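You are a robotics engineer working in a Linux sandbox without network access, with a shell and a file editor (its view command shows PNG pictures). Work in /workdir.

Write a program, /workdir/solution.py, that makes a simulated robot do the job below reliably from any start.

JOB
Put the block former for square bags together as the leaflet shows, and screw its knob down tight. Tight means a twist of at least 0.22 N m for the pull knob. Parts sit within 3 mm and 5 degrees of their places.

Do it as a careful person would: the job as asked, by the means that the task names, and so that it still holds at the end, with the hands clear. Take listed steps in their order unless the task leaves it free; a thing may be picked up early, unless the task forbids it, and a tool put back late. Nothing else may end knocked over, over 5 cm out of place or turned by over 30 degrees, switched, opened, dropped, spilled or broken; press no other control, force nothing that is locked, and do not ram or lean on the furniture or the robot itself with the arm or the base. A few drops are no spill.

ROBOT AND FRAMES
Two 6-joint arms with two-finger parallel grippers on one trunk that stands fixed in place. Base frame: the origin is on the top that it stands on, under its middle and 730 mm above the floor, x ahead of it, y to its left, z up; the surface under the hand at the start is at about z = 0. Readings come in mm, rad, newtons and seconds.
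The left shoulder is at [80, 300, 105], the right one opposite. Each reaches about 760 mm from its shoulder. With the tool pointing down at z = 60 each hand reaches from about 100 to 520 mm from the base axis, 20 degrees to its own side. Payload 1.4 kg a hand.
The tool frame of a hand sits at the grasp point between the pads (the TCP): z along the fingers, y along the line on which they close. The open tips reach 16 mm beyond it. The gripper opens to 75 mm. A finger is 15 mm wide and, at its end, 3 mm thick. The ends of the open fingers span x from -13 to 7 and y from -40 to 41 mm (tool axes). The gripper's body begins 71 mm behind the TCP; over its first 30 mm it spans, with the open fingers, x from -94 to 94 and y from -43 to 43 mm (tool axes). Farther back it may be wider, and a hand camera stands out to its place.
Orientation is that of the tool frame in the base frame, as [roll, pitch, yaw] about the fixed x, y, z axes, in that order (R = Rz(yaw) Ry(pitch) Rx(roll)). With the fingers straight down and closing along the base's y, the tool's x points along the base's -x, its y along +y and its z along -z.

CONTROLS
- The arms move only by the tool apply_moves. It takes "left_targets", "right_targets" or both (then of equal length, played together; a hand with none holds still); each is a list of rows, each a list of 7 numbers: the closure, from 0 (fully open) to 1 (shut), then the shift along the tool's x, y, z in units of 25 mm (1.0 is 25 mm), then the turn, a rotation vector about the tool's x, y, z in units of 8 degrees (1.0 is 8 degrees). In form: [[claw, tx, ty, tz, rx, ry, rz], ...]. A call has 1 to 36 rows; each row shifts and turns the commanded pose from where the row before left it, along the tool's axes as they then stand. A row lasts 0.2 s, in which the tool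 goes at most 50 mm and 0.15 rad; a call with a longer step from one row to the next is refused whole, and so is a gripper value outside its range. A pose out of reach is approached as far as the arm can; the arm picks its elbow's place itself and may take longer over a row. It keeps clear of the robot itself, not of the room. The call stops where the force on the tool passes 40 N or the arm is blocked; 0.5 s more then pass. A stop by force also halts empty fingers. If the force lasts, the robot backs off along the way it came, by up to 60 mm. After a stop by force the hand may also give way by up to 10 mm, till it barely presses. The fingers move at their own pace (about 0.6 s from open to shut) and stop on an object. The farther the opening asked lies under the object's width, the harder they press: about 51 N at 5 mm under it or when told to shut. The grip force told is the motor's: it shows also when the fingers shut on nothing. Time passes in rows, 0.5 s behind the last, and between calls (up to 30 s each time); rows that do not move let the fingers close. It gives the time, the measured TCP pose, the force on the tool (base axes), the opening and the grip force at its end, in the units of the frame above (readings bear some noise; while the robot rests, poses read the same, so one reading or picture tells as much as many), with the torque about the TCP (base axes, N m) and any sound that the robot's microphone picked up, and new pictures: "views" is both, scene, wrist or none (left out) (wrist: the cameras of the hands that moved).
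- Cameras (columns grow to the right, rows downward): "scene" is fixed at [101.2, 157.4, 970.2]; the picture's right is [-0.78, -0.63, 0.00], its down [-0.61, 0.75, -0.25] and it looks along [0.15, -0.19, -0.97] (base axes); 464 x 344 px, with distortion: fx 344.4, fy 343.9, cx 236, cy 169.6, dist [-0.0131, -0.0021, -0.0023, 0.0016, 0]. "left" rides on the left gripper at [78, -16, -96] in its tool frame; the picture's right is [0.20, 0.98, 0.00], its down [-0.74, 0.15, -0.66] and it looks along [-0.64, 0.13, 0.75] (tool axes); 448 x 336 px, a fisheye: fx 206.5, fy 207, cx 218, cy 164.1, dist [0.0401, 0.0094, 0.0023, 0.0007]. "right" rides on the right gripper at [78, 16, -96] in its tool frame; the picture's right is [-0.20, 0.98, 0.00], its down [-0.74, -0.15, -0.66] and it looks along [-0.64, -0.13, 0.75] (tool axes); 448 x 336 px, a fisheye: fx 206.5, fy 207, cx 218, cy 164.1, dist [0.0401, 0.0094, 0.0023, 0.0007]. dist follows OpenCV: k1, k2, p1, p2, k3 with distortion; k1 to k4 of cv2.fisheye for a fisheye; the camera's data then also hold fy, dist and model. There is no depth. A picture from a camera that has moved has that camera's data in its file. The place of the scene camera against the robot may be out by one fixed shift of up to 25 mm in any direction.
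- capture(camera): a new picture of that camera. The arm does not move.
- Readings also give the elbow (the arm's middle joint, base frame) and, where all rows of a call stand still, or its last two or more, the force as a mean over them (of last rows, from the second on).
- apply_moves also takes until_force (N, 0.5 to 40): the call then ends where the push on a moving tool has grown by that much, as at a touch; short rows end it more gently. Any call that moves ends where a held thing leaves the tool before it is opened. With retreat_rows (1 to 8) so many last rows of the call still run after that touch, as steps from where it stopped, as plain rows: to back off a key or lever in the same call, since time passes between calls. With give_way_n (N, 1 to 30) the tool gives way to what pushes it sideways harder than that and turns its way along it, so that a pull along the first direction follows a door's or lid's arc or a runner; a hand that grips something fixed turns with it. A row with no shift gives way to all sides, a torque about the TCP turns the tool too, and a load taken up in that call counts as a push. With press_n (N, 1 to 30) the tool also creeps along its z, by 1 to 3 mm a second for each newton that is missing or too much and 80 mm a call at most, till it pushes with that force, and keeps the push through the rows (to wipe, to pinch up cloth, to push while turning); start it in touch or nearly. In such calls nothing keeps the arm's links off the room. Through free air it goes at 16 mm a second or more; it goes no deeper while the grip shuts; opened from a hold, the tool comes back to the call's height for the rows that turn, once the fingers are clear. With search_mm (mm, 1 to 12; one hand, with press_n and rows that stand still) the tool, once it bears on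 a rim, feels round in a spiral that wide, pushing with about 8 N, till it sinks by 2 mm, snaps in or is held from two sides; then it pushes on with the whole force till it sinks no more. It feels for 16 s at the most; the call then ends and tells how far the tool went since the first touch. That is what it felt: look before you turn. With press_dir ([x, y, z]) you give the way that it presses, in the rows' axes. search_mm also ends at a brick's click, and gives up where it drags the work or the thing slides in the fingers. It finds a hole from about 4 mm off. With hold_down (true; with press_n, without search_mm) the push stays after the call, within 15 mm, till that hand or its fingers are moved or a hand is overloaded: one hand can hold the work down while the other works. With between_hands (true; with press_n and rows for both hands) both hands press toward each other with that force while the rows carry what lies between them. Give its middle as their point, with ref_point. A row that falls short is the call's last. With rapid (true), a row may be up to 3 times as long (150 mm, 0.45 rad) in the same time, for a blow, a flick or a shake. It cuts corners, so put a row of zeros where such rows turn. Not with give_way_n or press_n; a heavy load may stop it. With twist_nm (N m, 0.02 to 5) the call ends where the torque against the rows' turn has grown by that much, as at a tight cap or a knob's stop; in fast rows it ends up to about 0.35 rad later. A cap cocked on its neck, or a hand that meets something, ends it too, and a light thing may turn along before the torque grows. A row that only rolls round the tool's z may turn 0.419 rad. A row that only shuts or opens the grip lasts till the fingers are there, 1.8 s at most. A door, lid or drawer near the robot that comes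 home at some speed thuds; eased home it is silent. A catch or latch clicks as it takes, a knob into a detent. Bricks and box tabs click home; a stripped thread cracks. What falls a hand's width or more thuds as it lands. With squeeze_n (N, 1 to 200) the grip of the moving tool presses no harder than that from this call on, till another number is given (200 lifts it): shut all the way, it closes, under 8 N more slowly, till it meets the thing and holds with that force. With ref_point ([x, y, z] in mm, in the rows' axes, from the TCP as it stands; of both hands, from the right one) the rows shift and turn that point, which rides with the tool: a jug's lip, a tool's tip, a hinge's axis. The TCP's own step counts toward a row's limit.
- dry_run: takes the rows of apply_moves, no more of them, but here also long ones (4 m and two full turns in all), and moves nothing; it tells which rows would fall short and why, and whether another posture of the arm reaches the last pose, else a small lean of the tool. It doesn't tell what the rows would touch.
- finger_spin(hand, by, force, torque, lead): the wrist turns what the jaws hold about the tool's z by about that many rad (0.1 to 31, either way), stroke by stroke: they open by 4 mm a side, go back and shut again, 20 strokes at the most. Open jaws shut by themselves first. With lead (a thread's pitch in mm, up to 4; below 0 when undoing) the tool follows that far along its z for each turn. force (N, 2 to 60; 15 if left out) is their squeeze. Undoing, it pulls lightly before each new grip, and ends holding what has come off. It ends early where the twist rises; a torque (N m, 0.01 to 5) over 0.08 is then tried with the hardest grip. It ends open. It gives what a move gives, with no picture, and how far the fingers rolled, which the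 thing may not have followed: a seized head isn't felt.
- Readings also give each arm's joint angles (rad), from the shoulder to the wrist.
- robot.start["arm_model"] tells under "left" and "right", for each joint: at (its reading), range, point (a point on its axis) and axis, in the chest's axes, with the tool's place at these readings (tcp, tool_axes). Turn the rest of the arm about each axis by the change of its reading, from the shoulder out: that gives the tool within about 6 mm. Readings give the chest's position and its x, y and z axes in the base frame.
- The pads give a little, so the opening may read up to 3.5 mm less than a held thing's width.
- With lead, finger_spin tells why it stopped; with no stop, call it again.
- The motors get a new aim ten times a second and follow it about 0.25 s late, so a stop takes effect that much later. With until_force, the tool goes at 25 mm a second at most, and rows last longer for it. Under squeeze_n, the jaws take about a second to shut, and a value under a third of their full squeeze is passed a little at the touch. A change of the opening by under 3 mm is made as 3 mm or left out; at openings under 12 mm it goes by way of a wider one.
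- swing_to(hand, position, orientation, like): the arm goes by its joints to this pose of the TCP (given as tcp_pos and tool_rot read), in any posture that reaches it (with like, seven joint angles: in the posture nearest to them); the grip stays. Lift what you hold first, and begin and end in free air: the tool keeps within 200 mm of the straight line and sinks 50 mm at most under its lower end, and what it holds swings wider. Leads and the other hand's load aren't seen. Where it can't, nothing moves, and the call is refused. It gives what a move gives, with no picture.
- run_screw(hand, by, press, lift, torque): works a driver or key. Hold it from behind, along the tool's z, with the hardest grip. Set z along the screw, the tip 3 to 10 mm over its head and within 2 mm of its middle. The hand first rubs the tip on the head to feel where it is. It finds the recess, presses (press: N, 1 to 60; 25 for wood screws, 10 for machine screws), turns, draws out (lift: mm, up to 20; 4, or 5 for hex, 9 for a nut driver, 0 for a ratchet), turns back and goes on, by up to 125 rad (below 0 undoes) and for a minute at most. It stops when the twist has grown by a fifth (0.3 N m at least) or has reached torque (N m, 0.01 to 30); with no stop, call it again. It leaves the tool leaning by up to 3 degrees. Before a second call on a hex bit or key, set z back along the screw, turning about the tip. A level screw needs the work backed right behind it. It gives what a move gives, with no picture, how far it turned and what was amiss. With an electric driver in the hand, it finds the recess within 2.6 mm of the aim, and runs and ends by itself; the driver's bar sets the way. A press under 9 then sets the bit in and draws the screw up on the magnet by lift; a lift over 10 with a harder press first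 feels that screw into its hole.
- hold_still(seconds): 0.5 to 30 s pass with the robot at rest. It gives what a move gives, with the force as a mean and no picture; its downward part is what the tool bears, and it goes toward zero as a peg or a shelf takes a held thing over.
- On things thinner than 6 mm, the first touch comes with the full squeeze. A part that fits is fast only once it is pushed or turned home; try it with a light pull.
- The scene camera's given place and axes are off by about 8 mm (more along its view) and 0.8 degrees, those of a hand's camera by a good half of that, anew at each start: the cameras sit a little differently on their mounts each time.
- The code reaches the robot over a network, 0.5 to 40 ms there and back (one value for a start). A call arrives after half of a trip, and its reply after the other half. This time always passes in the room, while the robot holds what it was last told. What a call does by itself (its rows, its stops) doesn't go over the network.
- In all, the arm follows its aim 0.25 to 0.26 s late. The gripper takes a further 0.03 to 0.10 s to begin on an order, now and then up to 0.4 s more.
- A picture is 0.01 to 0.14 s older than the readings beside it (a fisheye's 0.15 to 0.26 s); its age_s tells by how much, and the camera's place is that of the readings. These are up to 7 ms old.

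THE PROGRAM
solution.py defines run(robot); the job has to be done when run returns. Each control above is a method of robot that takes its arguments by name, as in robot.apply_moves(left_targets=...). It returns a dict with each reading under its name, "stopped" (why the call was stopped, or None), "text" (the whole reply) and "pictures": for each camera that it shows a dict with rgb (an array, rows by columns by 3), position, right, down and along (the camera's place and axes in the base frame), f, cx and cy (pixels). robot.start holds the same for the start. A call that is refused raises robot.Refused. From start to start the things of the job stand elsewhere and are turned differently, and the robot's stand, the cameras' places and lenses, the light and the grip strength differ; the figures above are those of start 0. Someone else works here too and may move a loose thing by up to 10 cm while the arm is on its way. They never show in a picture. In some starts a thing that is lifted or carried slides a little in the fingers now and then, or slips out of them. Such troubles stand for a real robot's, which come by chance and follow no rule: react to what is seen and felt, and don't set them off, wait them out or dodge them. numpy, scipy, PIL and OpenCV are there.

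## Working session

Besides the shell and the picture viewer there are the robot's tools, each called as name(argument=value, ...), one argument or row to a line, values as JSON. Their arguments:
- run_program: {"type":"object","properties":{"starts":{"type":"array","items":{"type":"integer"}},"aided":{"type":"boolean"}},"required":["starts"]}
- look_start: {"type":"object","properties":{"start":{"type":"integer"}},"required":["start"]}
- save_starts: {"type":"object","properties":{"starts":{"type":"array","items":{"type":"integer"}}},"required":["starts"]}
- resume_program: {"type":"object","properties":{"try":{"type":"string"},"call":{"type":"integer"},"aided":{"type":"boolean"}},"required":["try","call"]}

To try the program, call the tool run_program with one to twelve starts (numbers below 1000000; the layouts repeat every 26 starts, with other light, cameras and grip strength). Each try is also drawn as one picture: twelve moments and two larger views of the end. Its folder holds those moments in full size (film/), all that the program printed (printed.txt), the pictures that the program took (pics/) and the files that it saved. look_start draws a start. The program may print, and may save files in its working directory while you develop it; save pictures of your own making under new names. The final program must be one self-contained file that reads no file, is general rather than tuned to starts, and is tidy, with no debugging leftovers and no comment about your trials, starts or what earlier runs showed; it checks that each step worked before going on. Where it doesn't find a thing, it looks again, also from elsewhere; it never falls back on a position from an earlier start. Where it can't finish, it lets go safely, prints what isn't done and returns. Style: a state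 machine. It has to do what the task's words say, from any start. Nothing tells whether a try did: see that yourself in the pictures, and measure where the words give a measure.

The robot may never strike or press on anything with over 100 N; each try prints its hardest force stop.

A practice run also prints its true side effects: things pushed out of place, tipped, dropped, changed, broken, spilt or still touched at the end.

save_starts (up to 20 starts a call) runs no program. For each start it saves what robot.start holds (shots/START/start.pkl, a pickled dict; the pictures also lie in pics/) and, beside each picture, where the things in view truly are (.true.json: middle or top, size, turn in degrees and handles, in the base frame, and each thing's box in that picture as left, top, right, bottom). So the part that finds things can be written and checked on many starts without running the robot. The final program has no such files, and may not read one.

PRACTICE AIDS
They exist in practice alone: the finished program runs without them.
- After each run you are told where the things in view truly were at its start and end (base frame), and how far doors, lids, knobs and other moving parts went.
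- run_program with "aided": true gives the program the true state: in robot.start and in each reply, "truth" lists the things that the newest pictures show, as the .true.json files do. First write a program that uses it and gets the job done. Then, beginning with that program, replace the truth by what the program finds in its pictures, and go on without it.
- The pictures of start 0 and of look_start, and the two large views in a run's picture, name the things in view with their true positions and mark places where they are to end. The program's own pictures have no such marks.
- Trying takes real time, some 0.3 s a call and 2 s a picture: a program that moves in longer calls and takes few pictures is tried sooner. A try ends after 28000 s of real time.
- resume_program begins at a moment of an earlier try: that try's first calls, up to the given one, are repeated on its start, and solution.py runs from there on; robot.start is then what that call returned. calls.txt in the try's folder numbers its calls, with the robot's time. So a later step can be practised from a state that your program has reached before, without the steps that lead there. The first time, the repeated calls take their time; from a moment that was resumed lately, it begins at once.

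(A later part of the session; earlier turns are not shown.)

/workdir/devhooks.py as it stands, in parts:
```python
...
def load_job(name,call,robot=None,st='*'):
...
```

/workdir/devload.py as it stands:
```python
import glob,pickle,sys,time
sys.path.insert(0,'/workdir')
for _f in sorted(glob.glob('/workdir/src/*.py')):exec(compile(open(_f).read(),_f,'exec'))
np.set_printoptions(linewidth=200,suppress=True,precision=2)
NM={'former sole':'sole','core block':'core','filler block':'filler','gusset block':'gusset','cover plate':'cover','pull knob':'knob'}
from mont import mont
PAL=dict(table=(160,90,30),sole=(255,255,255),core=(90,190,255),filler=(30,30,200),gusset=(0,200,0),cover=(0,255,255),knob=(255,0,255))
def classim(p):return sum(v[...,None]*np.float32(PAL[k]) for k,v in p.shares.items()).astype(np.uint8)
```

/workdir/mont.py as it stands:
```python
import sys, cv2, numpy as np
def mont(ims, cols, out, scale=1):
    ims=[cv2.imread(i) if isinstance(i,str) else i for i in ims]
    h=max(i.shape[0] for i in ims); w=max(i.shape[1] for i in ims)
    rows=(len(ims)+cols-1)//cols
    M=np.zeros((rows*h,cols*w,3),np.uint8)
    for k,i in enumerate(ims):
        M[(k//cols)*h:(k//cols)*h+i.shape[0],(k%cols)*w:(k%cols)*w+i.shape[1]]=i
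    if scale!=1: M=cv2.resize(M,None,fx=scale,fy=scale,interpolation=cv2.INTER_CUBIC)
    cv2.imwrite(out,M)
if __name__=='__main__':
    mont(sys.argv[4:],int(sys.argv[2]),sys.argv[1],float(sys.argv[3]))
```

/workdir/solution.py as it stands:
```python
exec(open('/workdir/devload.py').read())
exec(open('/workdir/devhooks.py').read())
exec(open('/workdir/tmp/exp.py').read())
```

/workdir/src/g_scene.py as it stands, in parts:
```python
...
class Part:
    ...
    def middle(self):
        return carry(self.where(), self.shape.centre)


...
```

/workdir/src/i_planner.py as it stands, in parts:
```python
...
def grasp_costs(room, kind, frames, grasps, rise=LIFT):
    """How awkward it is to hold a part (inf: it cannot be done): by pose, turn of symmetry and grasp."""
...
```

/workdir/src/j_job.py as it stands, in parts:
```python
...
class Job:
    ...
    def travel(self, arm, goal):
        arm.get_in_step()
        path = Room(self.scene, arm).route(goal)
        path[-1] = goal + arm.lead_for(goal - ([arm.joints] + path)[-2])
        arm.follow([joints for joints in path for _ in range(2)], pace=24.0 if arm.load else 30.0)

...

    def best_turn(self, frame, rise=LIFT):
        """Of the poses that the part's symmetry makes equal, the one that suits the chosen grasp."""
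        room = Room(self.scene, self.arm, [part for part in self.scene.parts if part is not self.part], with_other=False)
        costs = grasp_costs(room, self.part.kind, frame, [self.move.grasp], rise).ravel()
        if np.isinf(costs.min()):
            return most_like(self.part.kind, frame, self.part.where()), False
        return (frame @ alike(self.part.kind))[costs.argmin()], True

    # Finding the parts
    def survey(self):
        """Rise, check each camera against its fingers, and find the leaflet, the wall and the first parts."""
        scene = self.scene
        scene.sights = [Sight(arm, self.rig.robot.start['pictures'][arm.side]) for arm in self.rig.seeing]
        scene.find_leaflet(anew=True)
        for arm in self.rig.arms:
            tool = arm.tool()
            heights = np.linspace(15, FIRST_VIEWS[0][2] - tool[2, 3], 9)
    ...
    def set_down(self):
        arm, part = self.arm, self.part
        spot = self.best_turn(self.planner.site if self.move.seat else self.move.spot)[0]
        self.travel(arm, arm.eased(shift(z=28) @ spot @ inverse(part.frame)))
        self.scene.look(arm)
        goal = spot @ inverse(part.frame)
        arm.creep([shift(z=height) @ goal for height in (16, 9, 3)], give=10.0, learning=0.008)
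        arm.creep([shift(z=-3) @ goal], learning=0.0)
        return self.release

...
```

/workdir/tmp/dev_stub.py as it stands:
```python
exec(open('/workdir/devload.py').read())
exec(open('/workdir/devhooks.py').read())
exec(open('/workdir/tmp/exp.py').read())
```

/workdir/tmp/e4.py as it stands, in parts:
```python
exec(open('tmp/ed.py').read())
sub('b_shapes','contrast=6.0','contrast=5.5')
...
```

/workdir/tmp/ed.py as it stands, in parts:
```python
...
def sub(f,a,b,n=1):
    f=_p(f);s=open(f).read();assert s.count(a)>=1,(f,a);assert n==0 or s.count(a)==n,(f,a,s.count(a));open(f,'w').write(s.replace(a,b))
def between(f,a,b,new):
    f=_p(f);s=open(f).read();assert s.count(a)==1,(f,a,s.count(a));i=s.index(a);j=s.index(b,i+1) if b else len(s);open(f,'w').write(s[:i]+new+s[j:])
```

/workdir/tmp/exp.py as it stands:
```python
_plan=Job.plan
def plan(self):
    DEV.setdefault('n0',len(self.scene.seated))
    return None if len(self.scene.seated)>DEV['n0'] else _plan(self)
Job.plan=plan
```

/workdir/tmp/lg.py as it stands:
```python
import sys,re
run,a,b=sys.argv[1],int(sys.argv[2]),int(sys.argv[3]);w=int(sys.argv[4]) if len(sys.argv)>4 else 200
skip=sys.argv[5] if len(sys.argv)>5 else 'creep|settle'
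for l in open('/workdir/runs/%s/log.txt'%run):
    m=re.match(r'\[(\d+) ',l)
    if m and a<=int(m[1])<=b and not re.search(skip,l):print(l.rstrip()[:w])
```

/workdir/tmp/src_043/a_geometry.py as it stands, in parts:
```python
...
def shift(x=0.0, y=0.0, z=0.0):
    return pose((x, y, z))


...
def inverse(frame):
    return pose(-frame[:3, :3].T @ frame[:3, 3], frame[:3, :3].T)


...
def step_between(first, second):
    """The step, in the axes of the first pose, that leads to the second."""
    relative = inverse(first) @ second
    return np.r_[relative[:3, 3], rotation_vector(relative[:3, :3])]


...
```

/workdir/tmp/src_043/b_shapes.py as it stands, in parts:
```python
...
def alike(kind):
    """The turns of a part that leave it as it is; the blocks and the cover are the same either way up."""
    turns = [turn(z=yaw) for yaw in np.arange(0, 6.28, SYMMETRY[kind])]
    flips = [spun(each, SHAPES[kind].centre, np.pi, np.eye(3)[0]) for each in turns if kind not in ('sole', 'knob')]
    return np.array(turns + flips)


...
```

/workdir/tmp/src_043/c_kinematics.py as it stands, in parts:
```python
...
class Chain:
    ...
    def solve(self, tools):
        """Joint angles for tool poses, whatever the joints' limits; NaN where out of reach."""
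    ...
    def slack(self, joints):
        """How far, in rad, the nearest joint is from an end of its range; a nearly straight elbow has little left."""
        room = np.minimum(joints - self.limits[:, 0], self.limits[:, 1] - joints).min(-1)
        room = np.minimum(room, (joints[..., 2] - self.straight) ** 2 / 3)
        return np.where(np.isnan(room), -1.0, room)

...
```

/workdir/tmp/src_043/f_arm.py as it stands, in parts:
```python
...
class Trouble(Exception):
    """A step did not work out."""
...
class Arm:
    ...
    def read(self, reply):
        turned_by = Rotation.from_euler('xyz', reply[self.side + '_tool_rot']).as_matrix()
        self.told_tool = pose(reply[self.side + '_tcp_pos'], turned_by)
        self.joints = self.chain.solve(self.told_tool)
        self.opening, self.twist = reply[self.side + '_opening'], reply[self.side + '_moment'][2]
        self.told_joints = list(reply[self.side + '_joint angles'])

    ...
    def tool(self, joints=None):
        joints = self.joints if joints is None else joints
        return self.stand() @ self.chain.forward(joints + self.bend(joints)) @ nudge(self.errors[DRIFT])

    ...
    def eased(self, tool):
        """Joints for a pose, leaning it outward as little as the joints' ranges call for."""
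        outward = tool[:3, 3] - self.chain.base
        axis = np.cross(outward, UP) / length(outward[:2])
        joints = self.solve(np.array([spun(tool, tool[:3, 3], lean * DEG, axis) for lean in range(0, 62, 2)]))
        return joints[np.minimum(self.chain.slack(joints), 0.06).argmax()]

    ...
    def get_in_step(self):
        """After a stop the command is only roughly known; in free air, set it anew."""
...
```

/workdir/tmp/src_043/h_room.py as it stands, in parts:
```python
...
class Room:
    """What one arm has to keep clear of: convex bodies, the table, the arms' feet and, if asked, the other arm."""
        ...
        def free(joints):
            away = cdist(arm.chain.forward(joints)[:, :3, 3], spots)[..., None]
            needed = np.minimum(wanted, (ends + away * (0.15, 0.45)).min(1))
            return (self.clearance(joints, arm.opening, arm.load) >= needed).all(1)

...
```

```bash
cd /workdir && python3 - <<'EOF'
exec(open('tmp/ed.py').read())
between('j_job',"    def best_turn(self","    # Finding the parts",'''    def best_turn(self, frame, rise=LIFT):
        """Of the poses that the part's symmetry makes equal, the one that suits the grasp, and whether it is free."""
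        part, grasp = self.part, self.move.grasp
        room = Room(self.scene, self.arm, [other for other in self.scene.parts if other is not part], with_other=False)
        frames, costs = frame @ alike(part.kind), grasp_costs(room, part.kind, frame, [grasp], rise).ravel()
        if np.isinf(costs.min()):
            tools = frames @ grasp.tool
            return frames[(self.arm.slack(tools) - tools[:, 2, 2]).argmax()], False
        return frames[costs.argmin()], True

''')
sub('j_job',"""        spot = self.best_turn(self.planner.site if self.move.seat else self.move.spot)[0]
""","""        spot, free = self.best_turn(self.planner.site if self.move.seat else self.move.spot)
        if not free:
            return self.put_away
""")
sub('j_job',"""        arm.get_in_step()
        path = Room""","""        if arm.chain.slack(goal) < 0:
            raise Trouble(f'a pose is out of reach for the {arm.side} arm')
        arm.get_in_step()
        path = Room""")
EOF
sed -n '/def put_away/,/return self.set_down/p' src/j_job.py; grep -n "self.travel(" src/j_job.py
```

```text
    def put_away(self):
        self.move = self.planner.put_away(self.part, self.arm, self.move.grasp)
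        self.arm.creep([shift(z=15) @ self.arm.tool()])
        return self.set_down
79:            self.travel(arm, goal)
105:        self.travel(arm, joints)
151:                    self.travel(arm, goal)
221:        self.travel(arm, arm.eased(planned @ grasp.tool @ shift(z=-HOVER)))
276:        self.travel(arm, arm.eased(shift(z=28) @ spot @ inverse(part.frame)))
331:            self.travel(arm, arm.eased(self.over_seat(height, beside)))
449:        self.travel(arm, arm.eased(self.on_knob(angle) @ shift(z=-HOVER)))
544:        self.travel(arm, arm.eased(shift(z=HOVER) @ part.frame @ self.move.grasp.tool))
```

```bash
cd /workdir && : > tmp/exp.py && cp tmp/dev_stub.py solution.py && cat tmp/sm.py
```

```text
import sys,re,glob
for run in sorted(sum([glob.glob('/workdir/runs/%s*'%a) for a in sys.argv[1:]],[])):
    out=[];n=0;miss=0;tight=0
    for l in open(run+'/log.txt'):
        l=l.rstrip();m=re.match(r'\[(\d+) t\d+\] +(.*)',l)
        if not m:out.append(l[:150]);continue
        c,t=m[1],m[2]
        if t.startswith('>> the') and 'takes' in t:
            w=t.split();out.append('%s:%s%s%s'%(c,w[2][0],w[6][:3].upper(),'' if 'seat' in t else '~'))
        elif 'INJECTED' in t:out.append('DROP')
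        elif ': dropped' in t or 'has slipped out' in t:pass
        elif 'held thing left' in t and t.startswith('>>'):out.append('SLIP')
        elif t.startswith('>>'):out.append('\n   %s %s'%(c,t[3:130].replace('the commanded pose is now the measured one','')))
        elif t.startswith('REPLY') and 'thud' not in t and 'torque grew' not in t and 'held thing left' not in t:out.append('\n   %s %s'%(c,t[:140]))
        elif t.startswith(('REACH','CRASH')):out.append('\n   %s %s'%(c,t[:300]))
        elif t=='STATE try_again':out.append('miss')
        elif t=='STATE tighten':out.append('T')
        elif t=='STATE wind':n+=1
        elif t.startswith(('STATE seek','STATE reach_knob','STATE put_away','STATE abandon')):out.append(t[6:])
        elif t.startswith('real'):out.append('(%s, %d strokes)'%(t,n))
    print('==',run.split('/')[-1],' '.join(out))
```

run_program(
  starts=[114,138,139,141,142,143,144,145,146,147,148,149],
  aided=true,
)

```text
start 114: the program ran to its end; ended at 1259 s after 658 calls; force stops 0; side effects: none; picture: runs/045_start114/film.png
truly, at the start (base frame, mm): former sole middle [253.0, 30.0, 63.0], turned 70.0 degrees; core block middle [190.0, 113.0, 50.0], turned -149.0 degrees; filler block middle [456.0, 280.0, 50.0], turned 11.0 degrees; gusset block middle [104.0, -82.0, 50.0], turned 155.0 degrees; filler block middle [161.0, -125.0, 50.0], turned -6.0 degrees; gusset block middle [45.0, 137.0, 50.0], turned 1.0 degrees; cover plate middle [337.0, -119.0, 6.0], turned -160.0 degrees; pull knob middle [216.0, 384.0, 18.0], turned -173.0 degrees; leaflet middle [462.0, -261.0, 133.0], turned -134.0 degrees
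truly, at the end (base frame, mm): former sole middle [388.0, 87.0, 63.0], turned 126.0 degrees; core block middle [388.0, 86.0, 56.0], turned -54.0 degrees; filler block middle [409.0, 57.0, 56.0], turned -55.0 degrees; gusset block middle [354.0, 131.0, 56.0], turned 126.0 degrees; filler block middle [367.0, 114.0, 56.0], turned 126.0 degrees; gusset block middle [421.0, 40.0, 56.0], turned -55.0 degrees; cover plate middle [388.0, 86.0, 112.0], turned 125.0 degrees; pull knob middle [388.0, 87.0, 135.0], turned 22.0 degrees; leaflet middle [462.0, -261.0, 133.0], turned -134.0 degrees

start 138: the program ran to its end; ended at 948 s after 520 calls; force stops 0; side effects: none; picture: runs/045_start138/film.png
truly, at the start (base frame, mm): former sole middle [311.0, 169.0, 63.0], turned 148.0 degrees; core block middle [74.0, 123.0, 50.0], turned -160.0 degrees; filler block middle [405.0, -31.0, 50.0], turned -62.0 degrees; gusset block middle [414.0, 219.0, 50.0], turned -179.0 degrees; filler block middle [266.0, -17.0, 50.0], turned -141.0 degrees; gusset block middle [224.0, -322.0, 50.0], turned 55.0 degrees; cover plate middle [228.0, -205.0, 6.0], turned 19.0 degrees; pull knob middle [478.0, 91.0, 18.0], turned 22.0 degrees; banded white bag stack middle [660.0, 510.0, 19.0], turned 2.0 degrees; leaflet middle [646.0, -29.0, 133.0], turned -91.0 degrees
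truly, at the end (base frame, mm): former sole middle [183.0, -24.0, 63.0], turned 78.0 degrees; core block middle [183.0, -24.0, 56.0], turned -102.0 degrees; filler block middle [176.0, -58.0, 56.0], turned -102.0 degrees; gusset block middle [194.0, 31.0, 56.0], turned 78.0 degrees; filler block middle [190.0, 10.0, 56.0], turned 78.0 degrees; gusset block middle [172.0, -79.0, 56.0], turned -102.0 degrees; cover plate middle [183.0, -24.0, 112.0], turned 78.0 degrees; pull knob middle [183.0, -24.0, 135.0], turned -147.0 degrees

start 139: the program ran to its end; ended at 1085 s after 582 calls; force stops 0; side effects: none; picture: runs/045_start139/film.png
truly, at the start (base frame, mm): former sole middle [225.0, -62.0, 63.0], turned -135.0 degrees; core block middle [484.0, -51.0, 50.0], turned 151.0 degrees; filler block middle [467.0, 209.0, 50.0], turned 36.0 degrees; gusset block middle [170.0, -210.0, 50.0], turned 179.0 degrees; filler block middle [276.0, -182.0, 50.0], turned -83.0 degrees; gusset block middle [321.0, -369.0, 50.0], turned 93.0 degrees; cover plate middle [391.0, -184.0, 6.0], turned -55.0 degrees; pull knob middle [381.0, 38.0, 18.0], turned 141.0 degrees; leaflet middle [652.0, -202.0, 133.0], turned -95.0 degrees; banded white bag stack middle [660.0, 410.0, 19.0], turned 2.0 degrees
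truly, at the end (base frame, mm): former sole middle [200.0, 0.0, 63.0], turned -106.0 degrees; core block middle [200.0, 1.0, 56.0], turned 73.0 degrees; filler block middle [210.0, 35.0, 56.0], turned 73.0 degrees; gusset block middle [185.0, -53.0, 56.0], turned -107.0 degrees; filler block middle [190.0, -33.0, 56.0], turned -107.0 degrees; gusset block middle [216.0, 55.0, 56.0], turned 73.0 degrees; cover plate middle [199.0, 1.0, 112.0], turned 76.0 degrees; pull knob middle [200.0, 0.0, 135.0], turned 49.0 degrees

start 141: the program ran to its end; ended at 1080 s after 594 calls; force stops 0; side effects: none; picture: runs/045_start141/film.png
truly, at the start (base frame, mm): former sole middle [309.0, 120.0, 63.0], turned 24.0 degrees; core block middle [259.0, 245.0, 50.0], turned -177.0 degrees; filler block middle [350.0, 259.0, 50.0], turned -50.0 degrees; gusset block middle [430.0, 12.0, 50.0], turned -45.0 degrees; filler block middle [523.0, -271.0, 50.0], turned -45.0 degrees; gusset block middle [336.0, 19.0, 50.0], turned 10.0 degrees; cover plate middle [146.0, -135.0, 6.0], turned 164.0 degrees; pull knob middle [160.0, 315.0, 18.0], turned 104.0 degrees; leaflet middle [625.0, 25.0, 133.0], turned -88.0 degrees; banded white bag stack middle [660.0, 610.0, 19.0], turned 2.0 degrees
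truly, at the end (base frame, mm): former sole middle [218.0, 18.0, 63.0], turned -100.0 degrees; core block middle [217.0, 18.0, 56.0], turned 81.0 degrees; filler block middle [212.0, -17.0, 56.0], turned -100.0 degrees; gusset block middle [209.0, -38.0, 56.0], turned -100.0 degrees; filler block middle [223.0, 52.0, 56.0], turned 81.0 degrees; gusset block middle [226.0, 73.0, 56.0], turned 81.0 degrees; cover plate middle [218.0, 18.0, 112.0], turned 81.0 degrees; pull knob middle [218.0, 18.0, 135.0], turned 35.0 degrees

start 142: the program ran to its end; ended at 1277 s after 670 calls; force stops 0; side effects: none; picture: runs/045_start142/film.png
truly, at the start (base frame, mm): former sole middle [332.0, 498.0, 63.0], turned 119.0 degrees; core block middle [338.0, 153.0, 50.0], turned 17.0 degrees; filler block middle [538.0, 319.0, 50.0], turned 16.0 degrees; gusset block middle [373.0, 239.0, 50.0], turned -52.0 degrees; filler block middle [254.0, 48.0, 50.0], turned -129.0 degrees; gusset block middle [428.0, 116.0, 50.0], turned -172.0 degrees; cover plate middle [232.0, 304.0, 6.0], turned 110.0 degrees; pull knob middle [421.0, 307.0, 18.0], turned 83.0 degrees; leaflet middle [609.0, 39.0, 133.0], turned -131.0 degrees
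truly, at the end (base frame, mm): former sole middle [151.0, -56.0, 63.0], turned -97.0 degrees; core block middle [151.0, -57.0, 56.0], turned -97.0 degrees; filler block middle [147.0, -91.0, 56.0], turned -97.0 degrees; gusset block middle [144.0, -112.0, 56.0], turned -97.0 degrees; filler block middle [155.0, -22.0, 56.0], turned 83.0 degrees; gusset block middle [158.0, -1.0, 56.0], turned 83.0 degrees; cover plate middle [150.0, -56.0, 112.0], turned 83.0 degrees; pull knob middle [151.0, -56.0, 135.0], turned 178.0 degrees

start 143: the program ran to its end; ended at 969 s after 537 calls; force stops 0; side effects: none; picture: runs/045_start143/film.png
truly, at the start (base frame, mm): former sole middle [224.0, 202.0, 63.0], turned -9.0 degrees; core block middle [229.0, 64.0, 50.0], turned 8.0 degrees; filler block middle [227.0, -70.0, 50.0], turned 60.0 degrees; gusset block middle [309.0, 352.0, 50.0], turned 0.0 degrees; filler block middle [324.0, 13.0, 50.0], turned -16.0 degrees; gusset block middle [207.0, -225.0, 50.0], turned 83.0 degrees; cover plate middle [396.0, -210.0, 6.0], turned -142.0 degrees; pull knob middle [454.0, 173.0, 18.0], turned 53.0 degrees; leaflet middle [653.0, -45.0, 133.0], turned -93.0 degrees; banded white bag stack middle [660.0, 510.0, 19.0], turned 2.0 degrees
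truly, at the end (base frame, mm): former sole middle [154.0, 45.0, 63.0], turned -98.0 degrees; core block middle [154.0, 45.0, 56.0], turned -98.0 degrees; filler block middle [160.0, 80.0, 56.0], turned 82.0 degrees; gusset block middle [146.0, -10.0, 56.0], turned -98.0 degrees; filler block middle [149.0, 11.0, 56.0], turned -98.0 degrees; gusset block middle [163.0, 101.0, 56.0], turned 82.0 degrees; cover plate middle [154.0, 45.0, 112.0], turned -98.0 degrees; pull knob middle [154.0, 45.0, 135.0], turned -172.0 degrees

start 144: the program ran to its end; ended at 1044 s after 582 calls; force stops 0; side effects: none; picture: runs/045_start144/film.png
truly, at the start (base frame, mm): former sole middle [461.0, 54.0, 63.0], turned 147.0 degrees; core block middle [180.0, 87.0, 50.0], turned -122.0 degrees; filler block middle [319.0, 144.0, 50.0], turned 142.0 degrees; gusset block middle [315.0, 341.0, 50.0], turned -117.0 degrees; filler block middle [201.0, -15.0, 50.0], turned 45.0 degrees; gusset block middle [198.0, -145.0, 50.0], turned 153.0 degrees; cover plate middle [319.0, -147.0, 6.0], turned 43.0 degrees; pull knob middle [531.0, 214.0, 18.0], turned 10.0 degrees; leaflet middle [482.0, -241.0, 133.0], turned -134.0 degrees
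truly, at the end (base frame, mm): former sole middle [321.0, 47.0, 63.0], turned 94.0 degrees; core block middle [321.0, 47.0, 56.0], turned -86.0 degrees; filler block middle [318.0, 82.0, 56.0], turned 94.0 degrees; gusset block middle [316.0, 103.0, 56.0], turned 94.0 degrees; filler block middle [322.0, 12.0, 56.0], turned -86.0 degrees; gusset block middle [323.0, -9.0, 56.0], turned -86.0 degrees; cover plate middle [321.0, 46.0, 112.0], turned 94.0 degrees; pull knob middle [321.0, 47.0, 135.0], turned -103.0 degrees; leaflet middle [482.0, -241.0, 133.0], turned -134.0 degrees

start 145: the program ran to its end; ended at 1026 s after 559 calls; force stops 0; side effects: none; picture: runs/045_start145/film.png
truly, at the start (base frame, mm): former sole middle [393.0, 11.0, 63.0], turned -53.0 degrees; core block middle [220.0, 221.0, 50.0], turned -160.0 degrees; filler block middle [362.0, 155.0, 50.0], turned 90.0 degrees; gusset block middle [283.0, 72.0, 50.0], turned 6.0 degrees; filler block middle [259.0, -192.0, 50.0], turned 166.0 degrees; gusset block middle [220.0, -56.0, 50.0], turned 16.0 degrees; cover plate middle [399.0, -174.0, 6.0], turned 81.0 degrees; pull knob middle [327.0, 227.0, 18.0], turned 77.0 degrees; leaflet middle [594.0, 53.0, 133.0], turned -87.0 degrees; banded white bag stack middle [610.0, 560.0, 19.0], turned 2.0 degrees
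truly, at the end (base frame, mm): former sole middle [162.0, 70.0, 63.0], turned -106.0 degrees; core block middle [162.0, 70.0, 56.0], turned 74.0 degrees; filler block middle [172.0, 104.0, 56.0], turned 74.0 degrees; gusset block middle [147.0, 16.0, 56.0], turned -106.0 degrees; filler block middle [153.0, 36.0, 56.0], turned -106.0 degrees; gusset block middle [178.0, 124.0, 56.0], turned 73.0 degrees; cover plate middle [162.0, 70.0, 112.0], turned 74.0 degrees; pull knob middle [162.0, 70.0, 135.0], turned 177.0 degrees

start 146: the program ran to its end; ended at 985 s after 524 calls; force stops 0; side effects: none; picture: runs/045_start146/film.png
truly, at the start (base frame, mm): former sole middle [545.0, 316.0, 63.0], turned 36.0 degrees; core block middle [485.0, 432.0, 50.0], turned 74.0 degrees; filler block middle [281.0, 232.0, 50.0], turned 32.0 degrees; gusset block middle [398.0, 287.0, 50.0], turned 102.0 degrees; filler block middle [364.0, -24.0, 50.0], turned 107.0 degrees; gusset block middle [275.0, 112.0, 50.0], turned 80.0 degrees; cover plate middle [111.0, -159.0, 6.0], turned -64.0 degrees; pull knob middle [470.0, -27.0, 18.0], turned -45.0 degrees; leaflet middle [597.0, -132.0, 133.0], turned -133.0 degrees
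truly, at the end (base frame, mm): former sole middle [211.0, -28.0, 63.0], turned -62.0 degrees; core block middle [211.0, -29.0, 56.0], turned -62.0 degrees; filler block middle [227.0, -60.0, 56.0], turned -62.0 degrees; gusset block middle [237.0, -79.0, 56.0], turned -62.0 degrees; filler block middle [194.0, 2.0, 56.0], turned 118.0 degrees; gusset block middle [184.0, 20.0, 56.0], turned 118.0 degrees; cover plate middle [211.0, -29.0, 112.0], turned 118.0 degrees; pull knob middle [211.0, -28.0, 135.0], turned -114.0 degrees

start 147: the program ran to its end; ended at 1038 s after 593 calls; force stops 0; side effects: none; picture: runs/045_start147/film.png
truly, at the start (base frame, mm): former sole middle [466.0, 254.0, 63.0], turned 25.0 degrees; core block middle [307.0, 192.0, 50.0], turned 180.0 degrees; filler block middle [581.0, 317.0, 50.0], turned 112.0 degrees; gusset block middle [485.0, 85.0, 50.0], turned 41.0 degrees; filler block middle [385.0, 122.0, 50.0], turned 135.0 degrees; gusset block middle [128.0, -38.0, 50.0], turned -108.0 degrees; cover plate middle [142.0, 56.0, 6.0], turned -46.0 degrees; pull knob middle [399.0, 356.0, 18.0], turned 113.0 degrees; leaflet middle [598.0, -34.0, 133.0], turned -139.0 degrees
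truly, at the end (base frame, mm): former sole middle [284.0, 46.0, 63.0], turned -64.0 degrees; core block middle [284.0, 46.0, 56.0], turned 116.0 degrees; filler block middle [300.0, 14.0, 56.0], turned -64.0 degrees; gusset block middle [260.0, 96.0, 56.0], turned 116.0 degrees; filler block middle [269.0, 77.0, 56.0], turned 116.0 degrees; gusset block middle [310.0, -5.0, 56.0], turned -63.0 degrees; cover plate middle [283.0, 45.0, 112.0], turned -64.0 degrees; pull knob middle [284.0, 46.0, 135.0], turned -69.0 degrees

start 148: the program ran to its end; ended at 1273 s after 690 calls; force stops 0; side effects: none; picture: runs/045_start148/film.png
truly, at the start (base frame, mm): former sole middle [185.0, 40.0, 63.0], turned -103.0 degrees; core block middle [283.0, 173.0, 50.0], turned 82.0 degrees; filler block middle [436.0, 235.0, 50.0], turned -133.0 degrees; gusset block middle [299.0, 351.0, 50.0], turned 158.0 degrees; filler block middle [303.0, 82.0, 50.0], turned -48.0 degrees; gusset block middle [437.0, 89.0, 50.0], turned -19.0 degrees; cover plate middle [406.0, -38.0, 6.0], turned 102.0 degrees; pull knob middle [170.0, 268.0, 18.0], turned 98.0 degrees; leaflet middle [636.0, 202.0, 133.0], turned -97.0 degrees
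truly, at the end (base frame, mm): former sole middle [229.0, -31.0, 63.0], turned -50.0 degrees; core block middle [228.0, -31.0, 56.0], turned 130.0 degrees; filler block middle [205.0, -4.0, 56.0], turned 131.0 degrees; gusset block middle [191.0, 12.0, 56.0], turned 130.0 degrees; filler block middle [251.0, -58.0, 56.0], turned -50.0 degrees; gusset block middle [264.0, -75.0, 56.0], turned -50.0 degrees; cover plate middle [229.0, -31.0, 112.0], turned 130.0 degrees; pull knob middle [229.0, -31.0, 135.0], turned 48.0 degrees

start 149: the program ran to its end; ended at 1028 s after 570 calls; force stops 0; side effects: none; picture: runs/045_start149/film.png
truly, at the start (base frame, mm): former sole middle [319.0, 239.0, 63.0], turned -12.0 degrees; core block middle [461.0, 322.0, 50.0], turned 179.0 degrees; filler block middle [478.0, 178.0, 50.0], turned 82.0 degrees; gusset block middle [697.0, 346.0, 50.0], turned -127.0 degrees; filler block middle [280.0, 119.0, 50.0], turned -51.0 degrees; gusset block middle [368.0, 139.0, 50.0], turned 131.0 degrees; cover plate middle [95.0, 115.0, 6.0], turned 26.0 degrees; pull knob middle [369.0, 525.0, 18.0], turned 68.0 degrees; leaflet middle [622.0, 56.0, 133.0], turned -144.0 degrees
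truly, at the end (base frame, mm): former sole middle [214.0, -62.0, 63.0], turned -80.0 degrees; core block middle [214.0, -63.0, 56.0], turned 101.0 degrees; filler block middle [207.0, -29.0, 56.0], turned 101.0 degrees; gusset block middle [225.0, -118.0, 56.0], turned -79.0 degrees; filler block middle [221.0, -97.0, 56.0], turned -79.0 degrees; gusset block middle [203.0, -8.0, 56.0], turned 101.0 degrees; cover plate middle [213.0, -62.0, 112.0], turned 101.0 degrees; pull knob middle [214.0, -62.0, 135.0], turned -64.0 degrees
```

```bash
cd /workdir && python3 tmp/sm.py 045 && cat tmp/ends.py | head -40
```

```text
== 045_start114 seek 40:lSOL 64:lCOR 107:lFIL 149:lFIL~ 174:lFIL 235:lGUS 
   236 approach: a pose is out of reach for the left arm 241:lGUS 
   242 approach: a pose is out of reach for the left arm 247:lGUS 
   248 approach: a pose is out of reach for the left arm 253:lGUS 
   254 approach: a pose is out of reach for the left arm 259:lGUS 
   260 approach: a pose is out of reach for the left arm 265:lGUS 
   266 approach: a pose is out of reach for the left arm 271:lGUS~ 295:lGUS miss miss 379:lGUS~ 403:lGUS 447:lCOV 482:lKNO T 
   647 The former is put together, and its knob is tight with 0.48 N m. (real 1562 s cpu 206, 13 strokes)
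== 045_start138 39:lSOL 63:lCOR 108:lFIL 155:lFIL 200:lGUS 242:rGUS~ 267:rGUS 315:rCOV 350:lKNO T 
   511 The former is put together, and its knob is tight with 0.49 N m. (real 1213 s cpu 98, 16 strokes)
== 045_start139 39:lSOL 63:lCOR 114:rFIL 161:lFIL~ 186:lFIL 232:rGUS 281:rGUS 
   282 approach: a pose is out of reach for the right arm 287:rGUS 
   288 approach: a pose is out of reach for the right arm 293:rGUS 
   294 approach: a pose is out of reach for the right arm 299:rGUS 
   300 approach: a pose is out of reach for the right arm 305:rGUS~ 329:rGUS 377:rCOV 412:rKNO T 
   572 The former is put together, and its knob is tight with 0.43 N m. (real 1374 s cpu 121, 14 strokes)
== 045_start141 37:lSOL 61:lCOR 105:lFIL 158:rFIL miss 235:lGUS 282:lGUS~ 306:lGUS 365:lCOV 402:lKNO~ 426:lKNO T 
   584 The former is put together, and its knob is tight with 0.44 N m. (real 1315 s cpu 107, 13 strokes)
== 045_start142 
   7 the left camera could not be checked against the fingers 33:lSOL 
   59 release: the sole is not seen where it was put 64:lCOR miss 137:lFIL 190:lFIL~ 214:rFIL SLIP 237:rFIL~ 261:lFIL miss 319:lGUS 367:lGUS 425:lCOV 461:lKNO 
   494 align: the knob is not seen in the hand put_away 506:rKNO T 
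   658 The former is put together, and its knob is tight with 0.46 N m. (real 1536 s cpu 163, 13 strokes)
== 045_start143 39:lCOR~ 63:lSOL 87:lCOR 132:lFIL miss 193:lFIL 234:lGUS 277:rGUS~ 281:rGUS 330:rCOV 375:lKNO T 
   528 The former is put together, and its knob is tight with 0.43 N m. (real 1214 s cpu 102, 13 strokes)
== 045_start144 37:lFIL~ 61:lSOL 85:lCOR 138:lFIL 178:rFIL~ 203:lFIL miss 259:lGUS 304:lGUS~ 328:rGUS 377:rCOV 414:lKNO T 
   571 The former is put together, and its knob is tight with 0.48 N m. (real 1338 s cpu 128, 13 strokes)
== 045_start145 39:lSOL 63:lCOR 105:rFIL 153:lFIL 201:rGUS 249:lGUS~ 274:lGUS 
   321 the second gusset does not sit right 321:rGUS 349:rCOV 389:lKNO miss T 
   549 The former is put together, and its knob is tight with 0.47 N m. (real 1284 s cpu 114, 13 strokes)
== 045_start146 seek 49:lSOL 75:lCOR 124:lFIL 165:lFIL 209:lGUS 251:lGUS 298:rCOV~ 302:rCOV~ 326:lCOV 370:rKNO T 
   514 The former is put together, and its knob is tight with 0.44 N m. (real 1269 s cpu 120, 13 strokes)
== 045_start147 39:lSOL 63:lCOR 116:lFIL 161:lFIL~ 185:lFIL miss 260:lGUS 306:lGUS~ 330:lGUS 374:lCOV 419:lKNO T 
   583 The former is put together, and its knob is tight with 0.46 N m. (real 1297 s cpu 99, 13 strokes)
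== 045_start148 39:lSOL 63:lCOR 135:lFIL SLIP 157:lFIL miss 221:lFIL~ 
   235 set_down: a pose is out of reach for the left arm put_away 247:lFIL~ 271:lFIL 313:lGUS 354:lGUS 413:lCOV SLIP 437:rCOV 487:lKNO~ 512:rKNO T 
   677 The former is put together, and its knob is tight with 0.49 N m. (real 1492 s cpu 163, 13 strokes)
== 045_start149 39:lSOL 63:lCOR 107:lFIL 150:lFIL 197:lGUS 237:lGUS~ 240:lGUS~ 243:lGUS~ 267:lGUS miss 336:lCOV SLIP 358:rCOV 399:lKNO T 
   560 The former is put together, and its knob is tight with 0.55 N m. (real 1228 s cpu 97, 13 strokes)
import pickle,glob,sys,numpy as np
NM={'former sole':'sole','core block':'core','filler block':'filler','gusset block':'gusset','cover plate':'cover','pull knob':'knob'}
def rel(truth):
    s=[t for t in truth if t['name']=='former sole']
    if not s:return ''
    s=s[0];a=np.radians(s['yaw']);R=np.array([[np.cos(a),np.sin(a)],[-np.sin(a),np.cos(a)]]);out=[]
    for t in truth:
        if t['name'] in NM and t is not s:
            d=R@(np.array(t['centre'][:2])-s['centre'][:2])
            if abs(d[0])<75 and abs(d[1])<15 and t['centre'][2]>53:out.append((d[0],'%s(%.0f,%.0f,%.0f|%.0f)'%(NM[t['name']][:3],d[0],d[1],t['centre'][2],(t['yaw']-s['yaw']+90)%180-90)))
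    return ' '.join(o[1] for o in sorted(out))
if __name__=='__main__':
  for d in sys.argv[1:]:
    print(d);last=None
    for f in sorted(glob.glob(d+'/look_*.pkl')):
        L=pickle.load(open(f,'rb'))
        if any(p[2] for p in L['parts']):continue
        r=rel(L['truth'] or [])
        if r and r.count('(')!=last:print('  ',f[-7:-4],r);last=r.count('(')
```

```bash
cd /workdir && cat > tmp/t.py <<'EOF'
exec(open('/workdir/devload.py').read());exec(open('/workdir/devhooks.py').read())
say=lambda *a:None
P=builtins.print
for run,call in (('045_start114',235),('045_start114',247),('045_start139',281),('045_start139',293)):
    job,st=load_job(run,call,st='approach');arm,part,g=job.arm,job.part,job.move.grasp
    f,ok=job.best_turn(part.frame)
    P(run,ok,part.middle().round(),g.tool[:3,3],g.tool[:3,2])
    for b in (0,NEAR,HOVER):
        t=f@g.tool@shift(z=-b);P('   ',b,arm.solve(t),'%.2f'%arm.slack(t),arm.eased(t),'%.2f'%arm.chain.slack(arm.eased(t)))
job,st=load_job('045_start148',234,st='set_down');arm,part,g=job.arm,job.part,job.move.grasp
spot,ok=job.best_turn(job.move.spot);P(ok,spot[:3,3],g.tool[:3,2],step_between(inverse(part.frame),g.tool))
for h in (0,15,28):
    t=shift(z=h)@spot@inverse(part.frame);P(arm.solve(t),arm.slack(t),arm.eased(t))
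EOF
ls runs/045_start148 | grep set_down; OMP_NUM_THREADS=1 python3 tmp/t.py
```

```text
job_053_006_set_down.pkl
job_235_035_set_down.pkl
job_237_038_set_down.pkl
job_261_043_set_down.pkl
job_502_084_set_down.pkl
045_start114 True [ 38. 142.  50.] [ 5.  0. 87.] [-0.48  0.   -0.87]
    0 [ 1.38 -0.43  2.3   1.33  1.   -1.66] 0.20 [ 1.38 -0.43  2.3   1.33  1.   -1.66] 0.20
    38.0 [ 1.26 -0.4   2.15  1.51  1.01 -1.79] 0.02 [ 1.22 -0.49  2.2   1.47  0.99 -1.83] 0.06
    75.0 [ 1.15 -0.34  1.99  1.68  1.04 -1.91] -0.14 [ 1.03 -0.6   2.15  1.55  0.94 -2.06] -0.02
045_start114 True [ 38. 142.  50.] [ 5.  0. 87.] [-0.57  0.   -0.82]
    0 [ 1.28 -0.38  2.29  1.39  0.92 -1.8 ] 0.15 [ 1.28 -0.38  2.29  1.39  0.92 -1.8 ] 0.15
    38.0 [ 1.15 -0.33  2.15  1.57  0.95 -1.95] -0.04 [ 1.07 -0.47  2.23  1.52  0.89 -2.05] 0.01
    75.0 [ 1.03 -0.27  1.99  1.73  0.98 -2.08] -0.20 [ 0.95 -0.43  2.09  1.66  0.92 -2.19] -0.13
045_start139 True [ 324. -371.   50.] [ 2.5  0.  87. ] [ 0.41  0.   -0.91]
    0 [-0.35  0.1   1.86  1.36  1.17 -1.99] 0.07 [-0.35  0.1   1.86  1.36  1.17 -1.99] 0.07
    38.0 [-0.39  0.12  1.71  1.52  1.18 -2.05] 0.01 [-0.39  0.12  1.71  1.52  1.18 -2.05] 0.01
    75.0 [-0.44  0.16  1.53  1.68  1.19 -2.09] -0.14 [-0.44  0.06  1.63  1.57  1.18 -2.1 ] -0.04
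045_start139 True [ 324. -371.   50.] [ 2.5  0.  87. ] [ 0.41  0.   -0.91]
    0 [-0.35  0.1   1.87  1.36  1.17 -2.  ] 0.06 [-0.35  0.1   1.87  1.36  1.17 -2.  ] 0.06
    38.0 [-0.39  0.12  1.71  1.52  1.18 -2.05] 0.01 [-0.39  0.12  1.71  1.52  1.18 -2.05] 0.01
    75.0 [-0.44  0.16  1.53  1.68  1.19 -2.1 ] -0.14 [-0.44  0.06  1.63  1.57  1.18 -2.1 ] -0.04Traceback (most recent call last):
  File "/workdir/tmp/t.py", line 10, in <module>
    job,st=load_job('045_start148',234,st='set_down');arm,part,g=job.arm,job.part,job.move.grasp
           ~~~~~~~~^^^^^^^^^^^^^^^^^^^^^^^^^^^^^^^^^^
  File "<string>", line 103, in load_job
IndexError: list index out of range
```

```bash
cd /workdir && python3 tmp/lg.py 045_start142 0 70 200 'creep|settle|STATE' | cut -c1-200 | tail -22; python3 tmp/lg.py 045_start142 461 510 200 'creep|settle' | head -30
```

```text
[17 t39] look 1 l
[19 t44] look 2 l
[21 t50] look 3 l
[23 t54] look 4 l
[25 t58] look 5 l
[27 t61] look 6 l
[29 t65] look 7 r NEW cov[223, 308, 6] up[0.0, 0.0, 1.0] s0.96 c0.89 r625
[31 t70] look 8 r
[33 t75] look 9 r
[33 t75] >> the left hand takes the sole to its seat
[37 t87] look 10 l sol s0.96 c0.94 u5
[40 t91] look 11 l sol s0.92 c0.93 u7
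[48 t101] look 12 l sol* s0.90 c0.97 u1
[51 t114] look 13 l sol* s0.67 c0.50 u10, fil s0.74 c0.75 u2
[59 t123]   FIND_FORMER False [0. 0. 0. 0. 0. 0.]
[59 t123] look 14 l fil s0.84 c0.85 u8, sol= FAIL s0.52 c0.65 u1
[59 t123] >> release: the sole is not seen where it was put
[59 t123]   MISFIT  | TRUE
[64 t130] look 15 l fil s0.86 c0.88 u1, sol= s0.60 c0.78 u1
[64 t130] >> the left hand takes the core to its seat
[67 t140] look 16 l cor s0.80 c0.75 u2
[70 t153] look 17 l cor s0.79 c0.72 u2, gus s0.78 c0.96 u0, gus s0.77 c0.89 u0
[461 t852] look 90 l cov= s0.95 c0.98 u0, gus= s0.64 c0.96 u1
[461 t852]   MISFIT ccor[0.1, 0.0, 0.6] ffil[0.2, -0.0, 0.7] sfil[0.6, -0.1, 0.8] sgus[1.1, 0.0, 0.6] fgus[0.4, -0.1, 0.6] ccov[2.3, -0.2, 1.2] | TRUE gus(-56,0,56|0) fil(-35,0,56|0) cov(-1,0,112|1) c
[461 t852] STATE plan
[461 t852] >> the left hand takes the knob to its seat
[461 t852] STATE approach
[464 t860] look 91 l kno s0.79 c0.87 u1
[464 t860] STATE grasp
[467 t864] look 92 l kno s0.68 c0.84 u1
[475 t875] look 93 l kno* s0.64 c0.80 u1
[475 t875] STATE bring
[477 t883] look 94 l kno* s0.50 c0.76 u2, cov= s0.91 c0.95 u1, gus= s0.74 c0.90 u1, fil= FAIL s0.54 c0.66 u0, cor= FAIL s0.50 c0.50 u0, sol= s0.58 c0.39 u2, fil= FAIL s0.46 c0.63 u2, gus= s0.55 c0.67 
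[479 t887] look 95 l kno* s0.51 c0.77 u1, cov= s0.88 c0.95 u3, gus= s0.69 c0.90 u1, fil= s0.59 c0.68 u0, cor= FAIL s0.53 c0.53 u3, sol= s0.88 c0.53 u0, fil= FAIL s0.49 c0.63 u3, gus= s0.58 c0.69 u2 es
[481 t891] STATE align
[488 t906] look 96 l kno* s0.53 c0.61 u1, cov= s0.82 c0.92 u4, gus= s0.68 c0.83 u0, fil= FAIL s0.25 c-0.15 u0, cor= FAIL s0.57 c0.23 u0, sol= FAIL s0.00 c-0.32 u0, fil= FAIL s0.42 c0.25 u0, gus= FAIL 
[494 t920] look 97 l kno* FAIL s0.46 c0.59 u1, cov= s0.79 c0.91 u1, gus= s0.63 c0.80 u0, fil= FAIL s0.23 c-0.19 u0, cor= FAIL s0.40 c0.18 u2, sol= FAIL s0.00 c-0.37 u0, fil= FAIL s0.38 c0.19 u1, gus= 
[494 t920] >> align: the knob is not seen in the hand
[494 t920] STATE recover
[495 t923] STATE put_away
[496 t924] STATE set_down
[498 t929] look 98 l kno* s0.57 c0.75 u1, cov= s0.85 c0.78 u0, gus= s0.66 c0.94 u0, fil= s0.56 c0.76 u1, sol= FAIL s0.18 c-0.91 u0, fil= s0.65 c0.59 u0, gus= s0.82 c0.86 u2
[502 t935] STATE release
[506 t940] look 99 l kno s0.76 c0.84 u1, cov= s0.85 c0.81 u2, gus= s0.72 c0.92 u0, fil= s0.58 c0.68 u0, cor= FAIL s0.41 c0.13 u0, sol= FAIL s0.29 c-1.07 u3, fil= FAIL s0.48 c0.76 u0, gus= s0.80 c0.83 
[506 t940]   MISFIT ccor[0.6, 0.0, 0.2] ffil[1.3, -0.1, 0.1] sfil[1.0, -0.1, 0.3] sgus[1.3, 0.0, 0.4] fgus[1.8, -0.2, 0.2] ccov[1.7, -0.1, 1.1] | TRUE gus(-56,0,56|0) fil(-35,0,56|0) cov(-1,0,112|1) c
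[506 t940] STATE plan
[506 t940] >> the right hand takes the knob to its seat
[506 t940] STATE approach
[510 t957] look 100 r cov= s0.93 c0.86 u1, gus= s0.67 c0.92 u4, fil= FAIL s0.66 c0.07 u1, cor= s0.64 c0.42 u2, kno s0.90 c0.78 u2, sol= FAIL s0.00 c-0.08 u0, fil= FAIL s0.85 c-0.12 u1, gus= FAIL s0.91
[510 t957] STATE grasp
```

```bash
cd /workdir/runs/045_start142 && ls pics | head -8; python3 ../../mont.py /workdir/tmp/m.jpg 3 0.5 dbg_001.jpg dbg_014.jpg dbg_097.jpg; python3 - <<'EOF'
import cv2,glob,numpy as np
f=sorted(glob.glob('pics/*left.png'))[:3]
im=np.hstack([cv2.imread(x) for x in f]);m=cv2.imread('/workdir/tmp/m.jpg')
cv2.imwrite('/workdir/tmp/m.jpg',np.vstack([im[:,:m.shape[1]],m[:,:im.shape[1]]]))
EOF
```

```text
000_left.json
000_left.png
000_right.json
000_right.png
000_scene.json
000_scene.png
005_left.json
005_left.png
```

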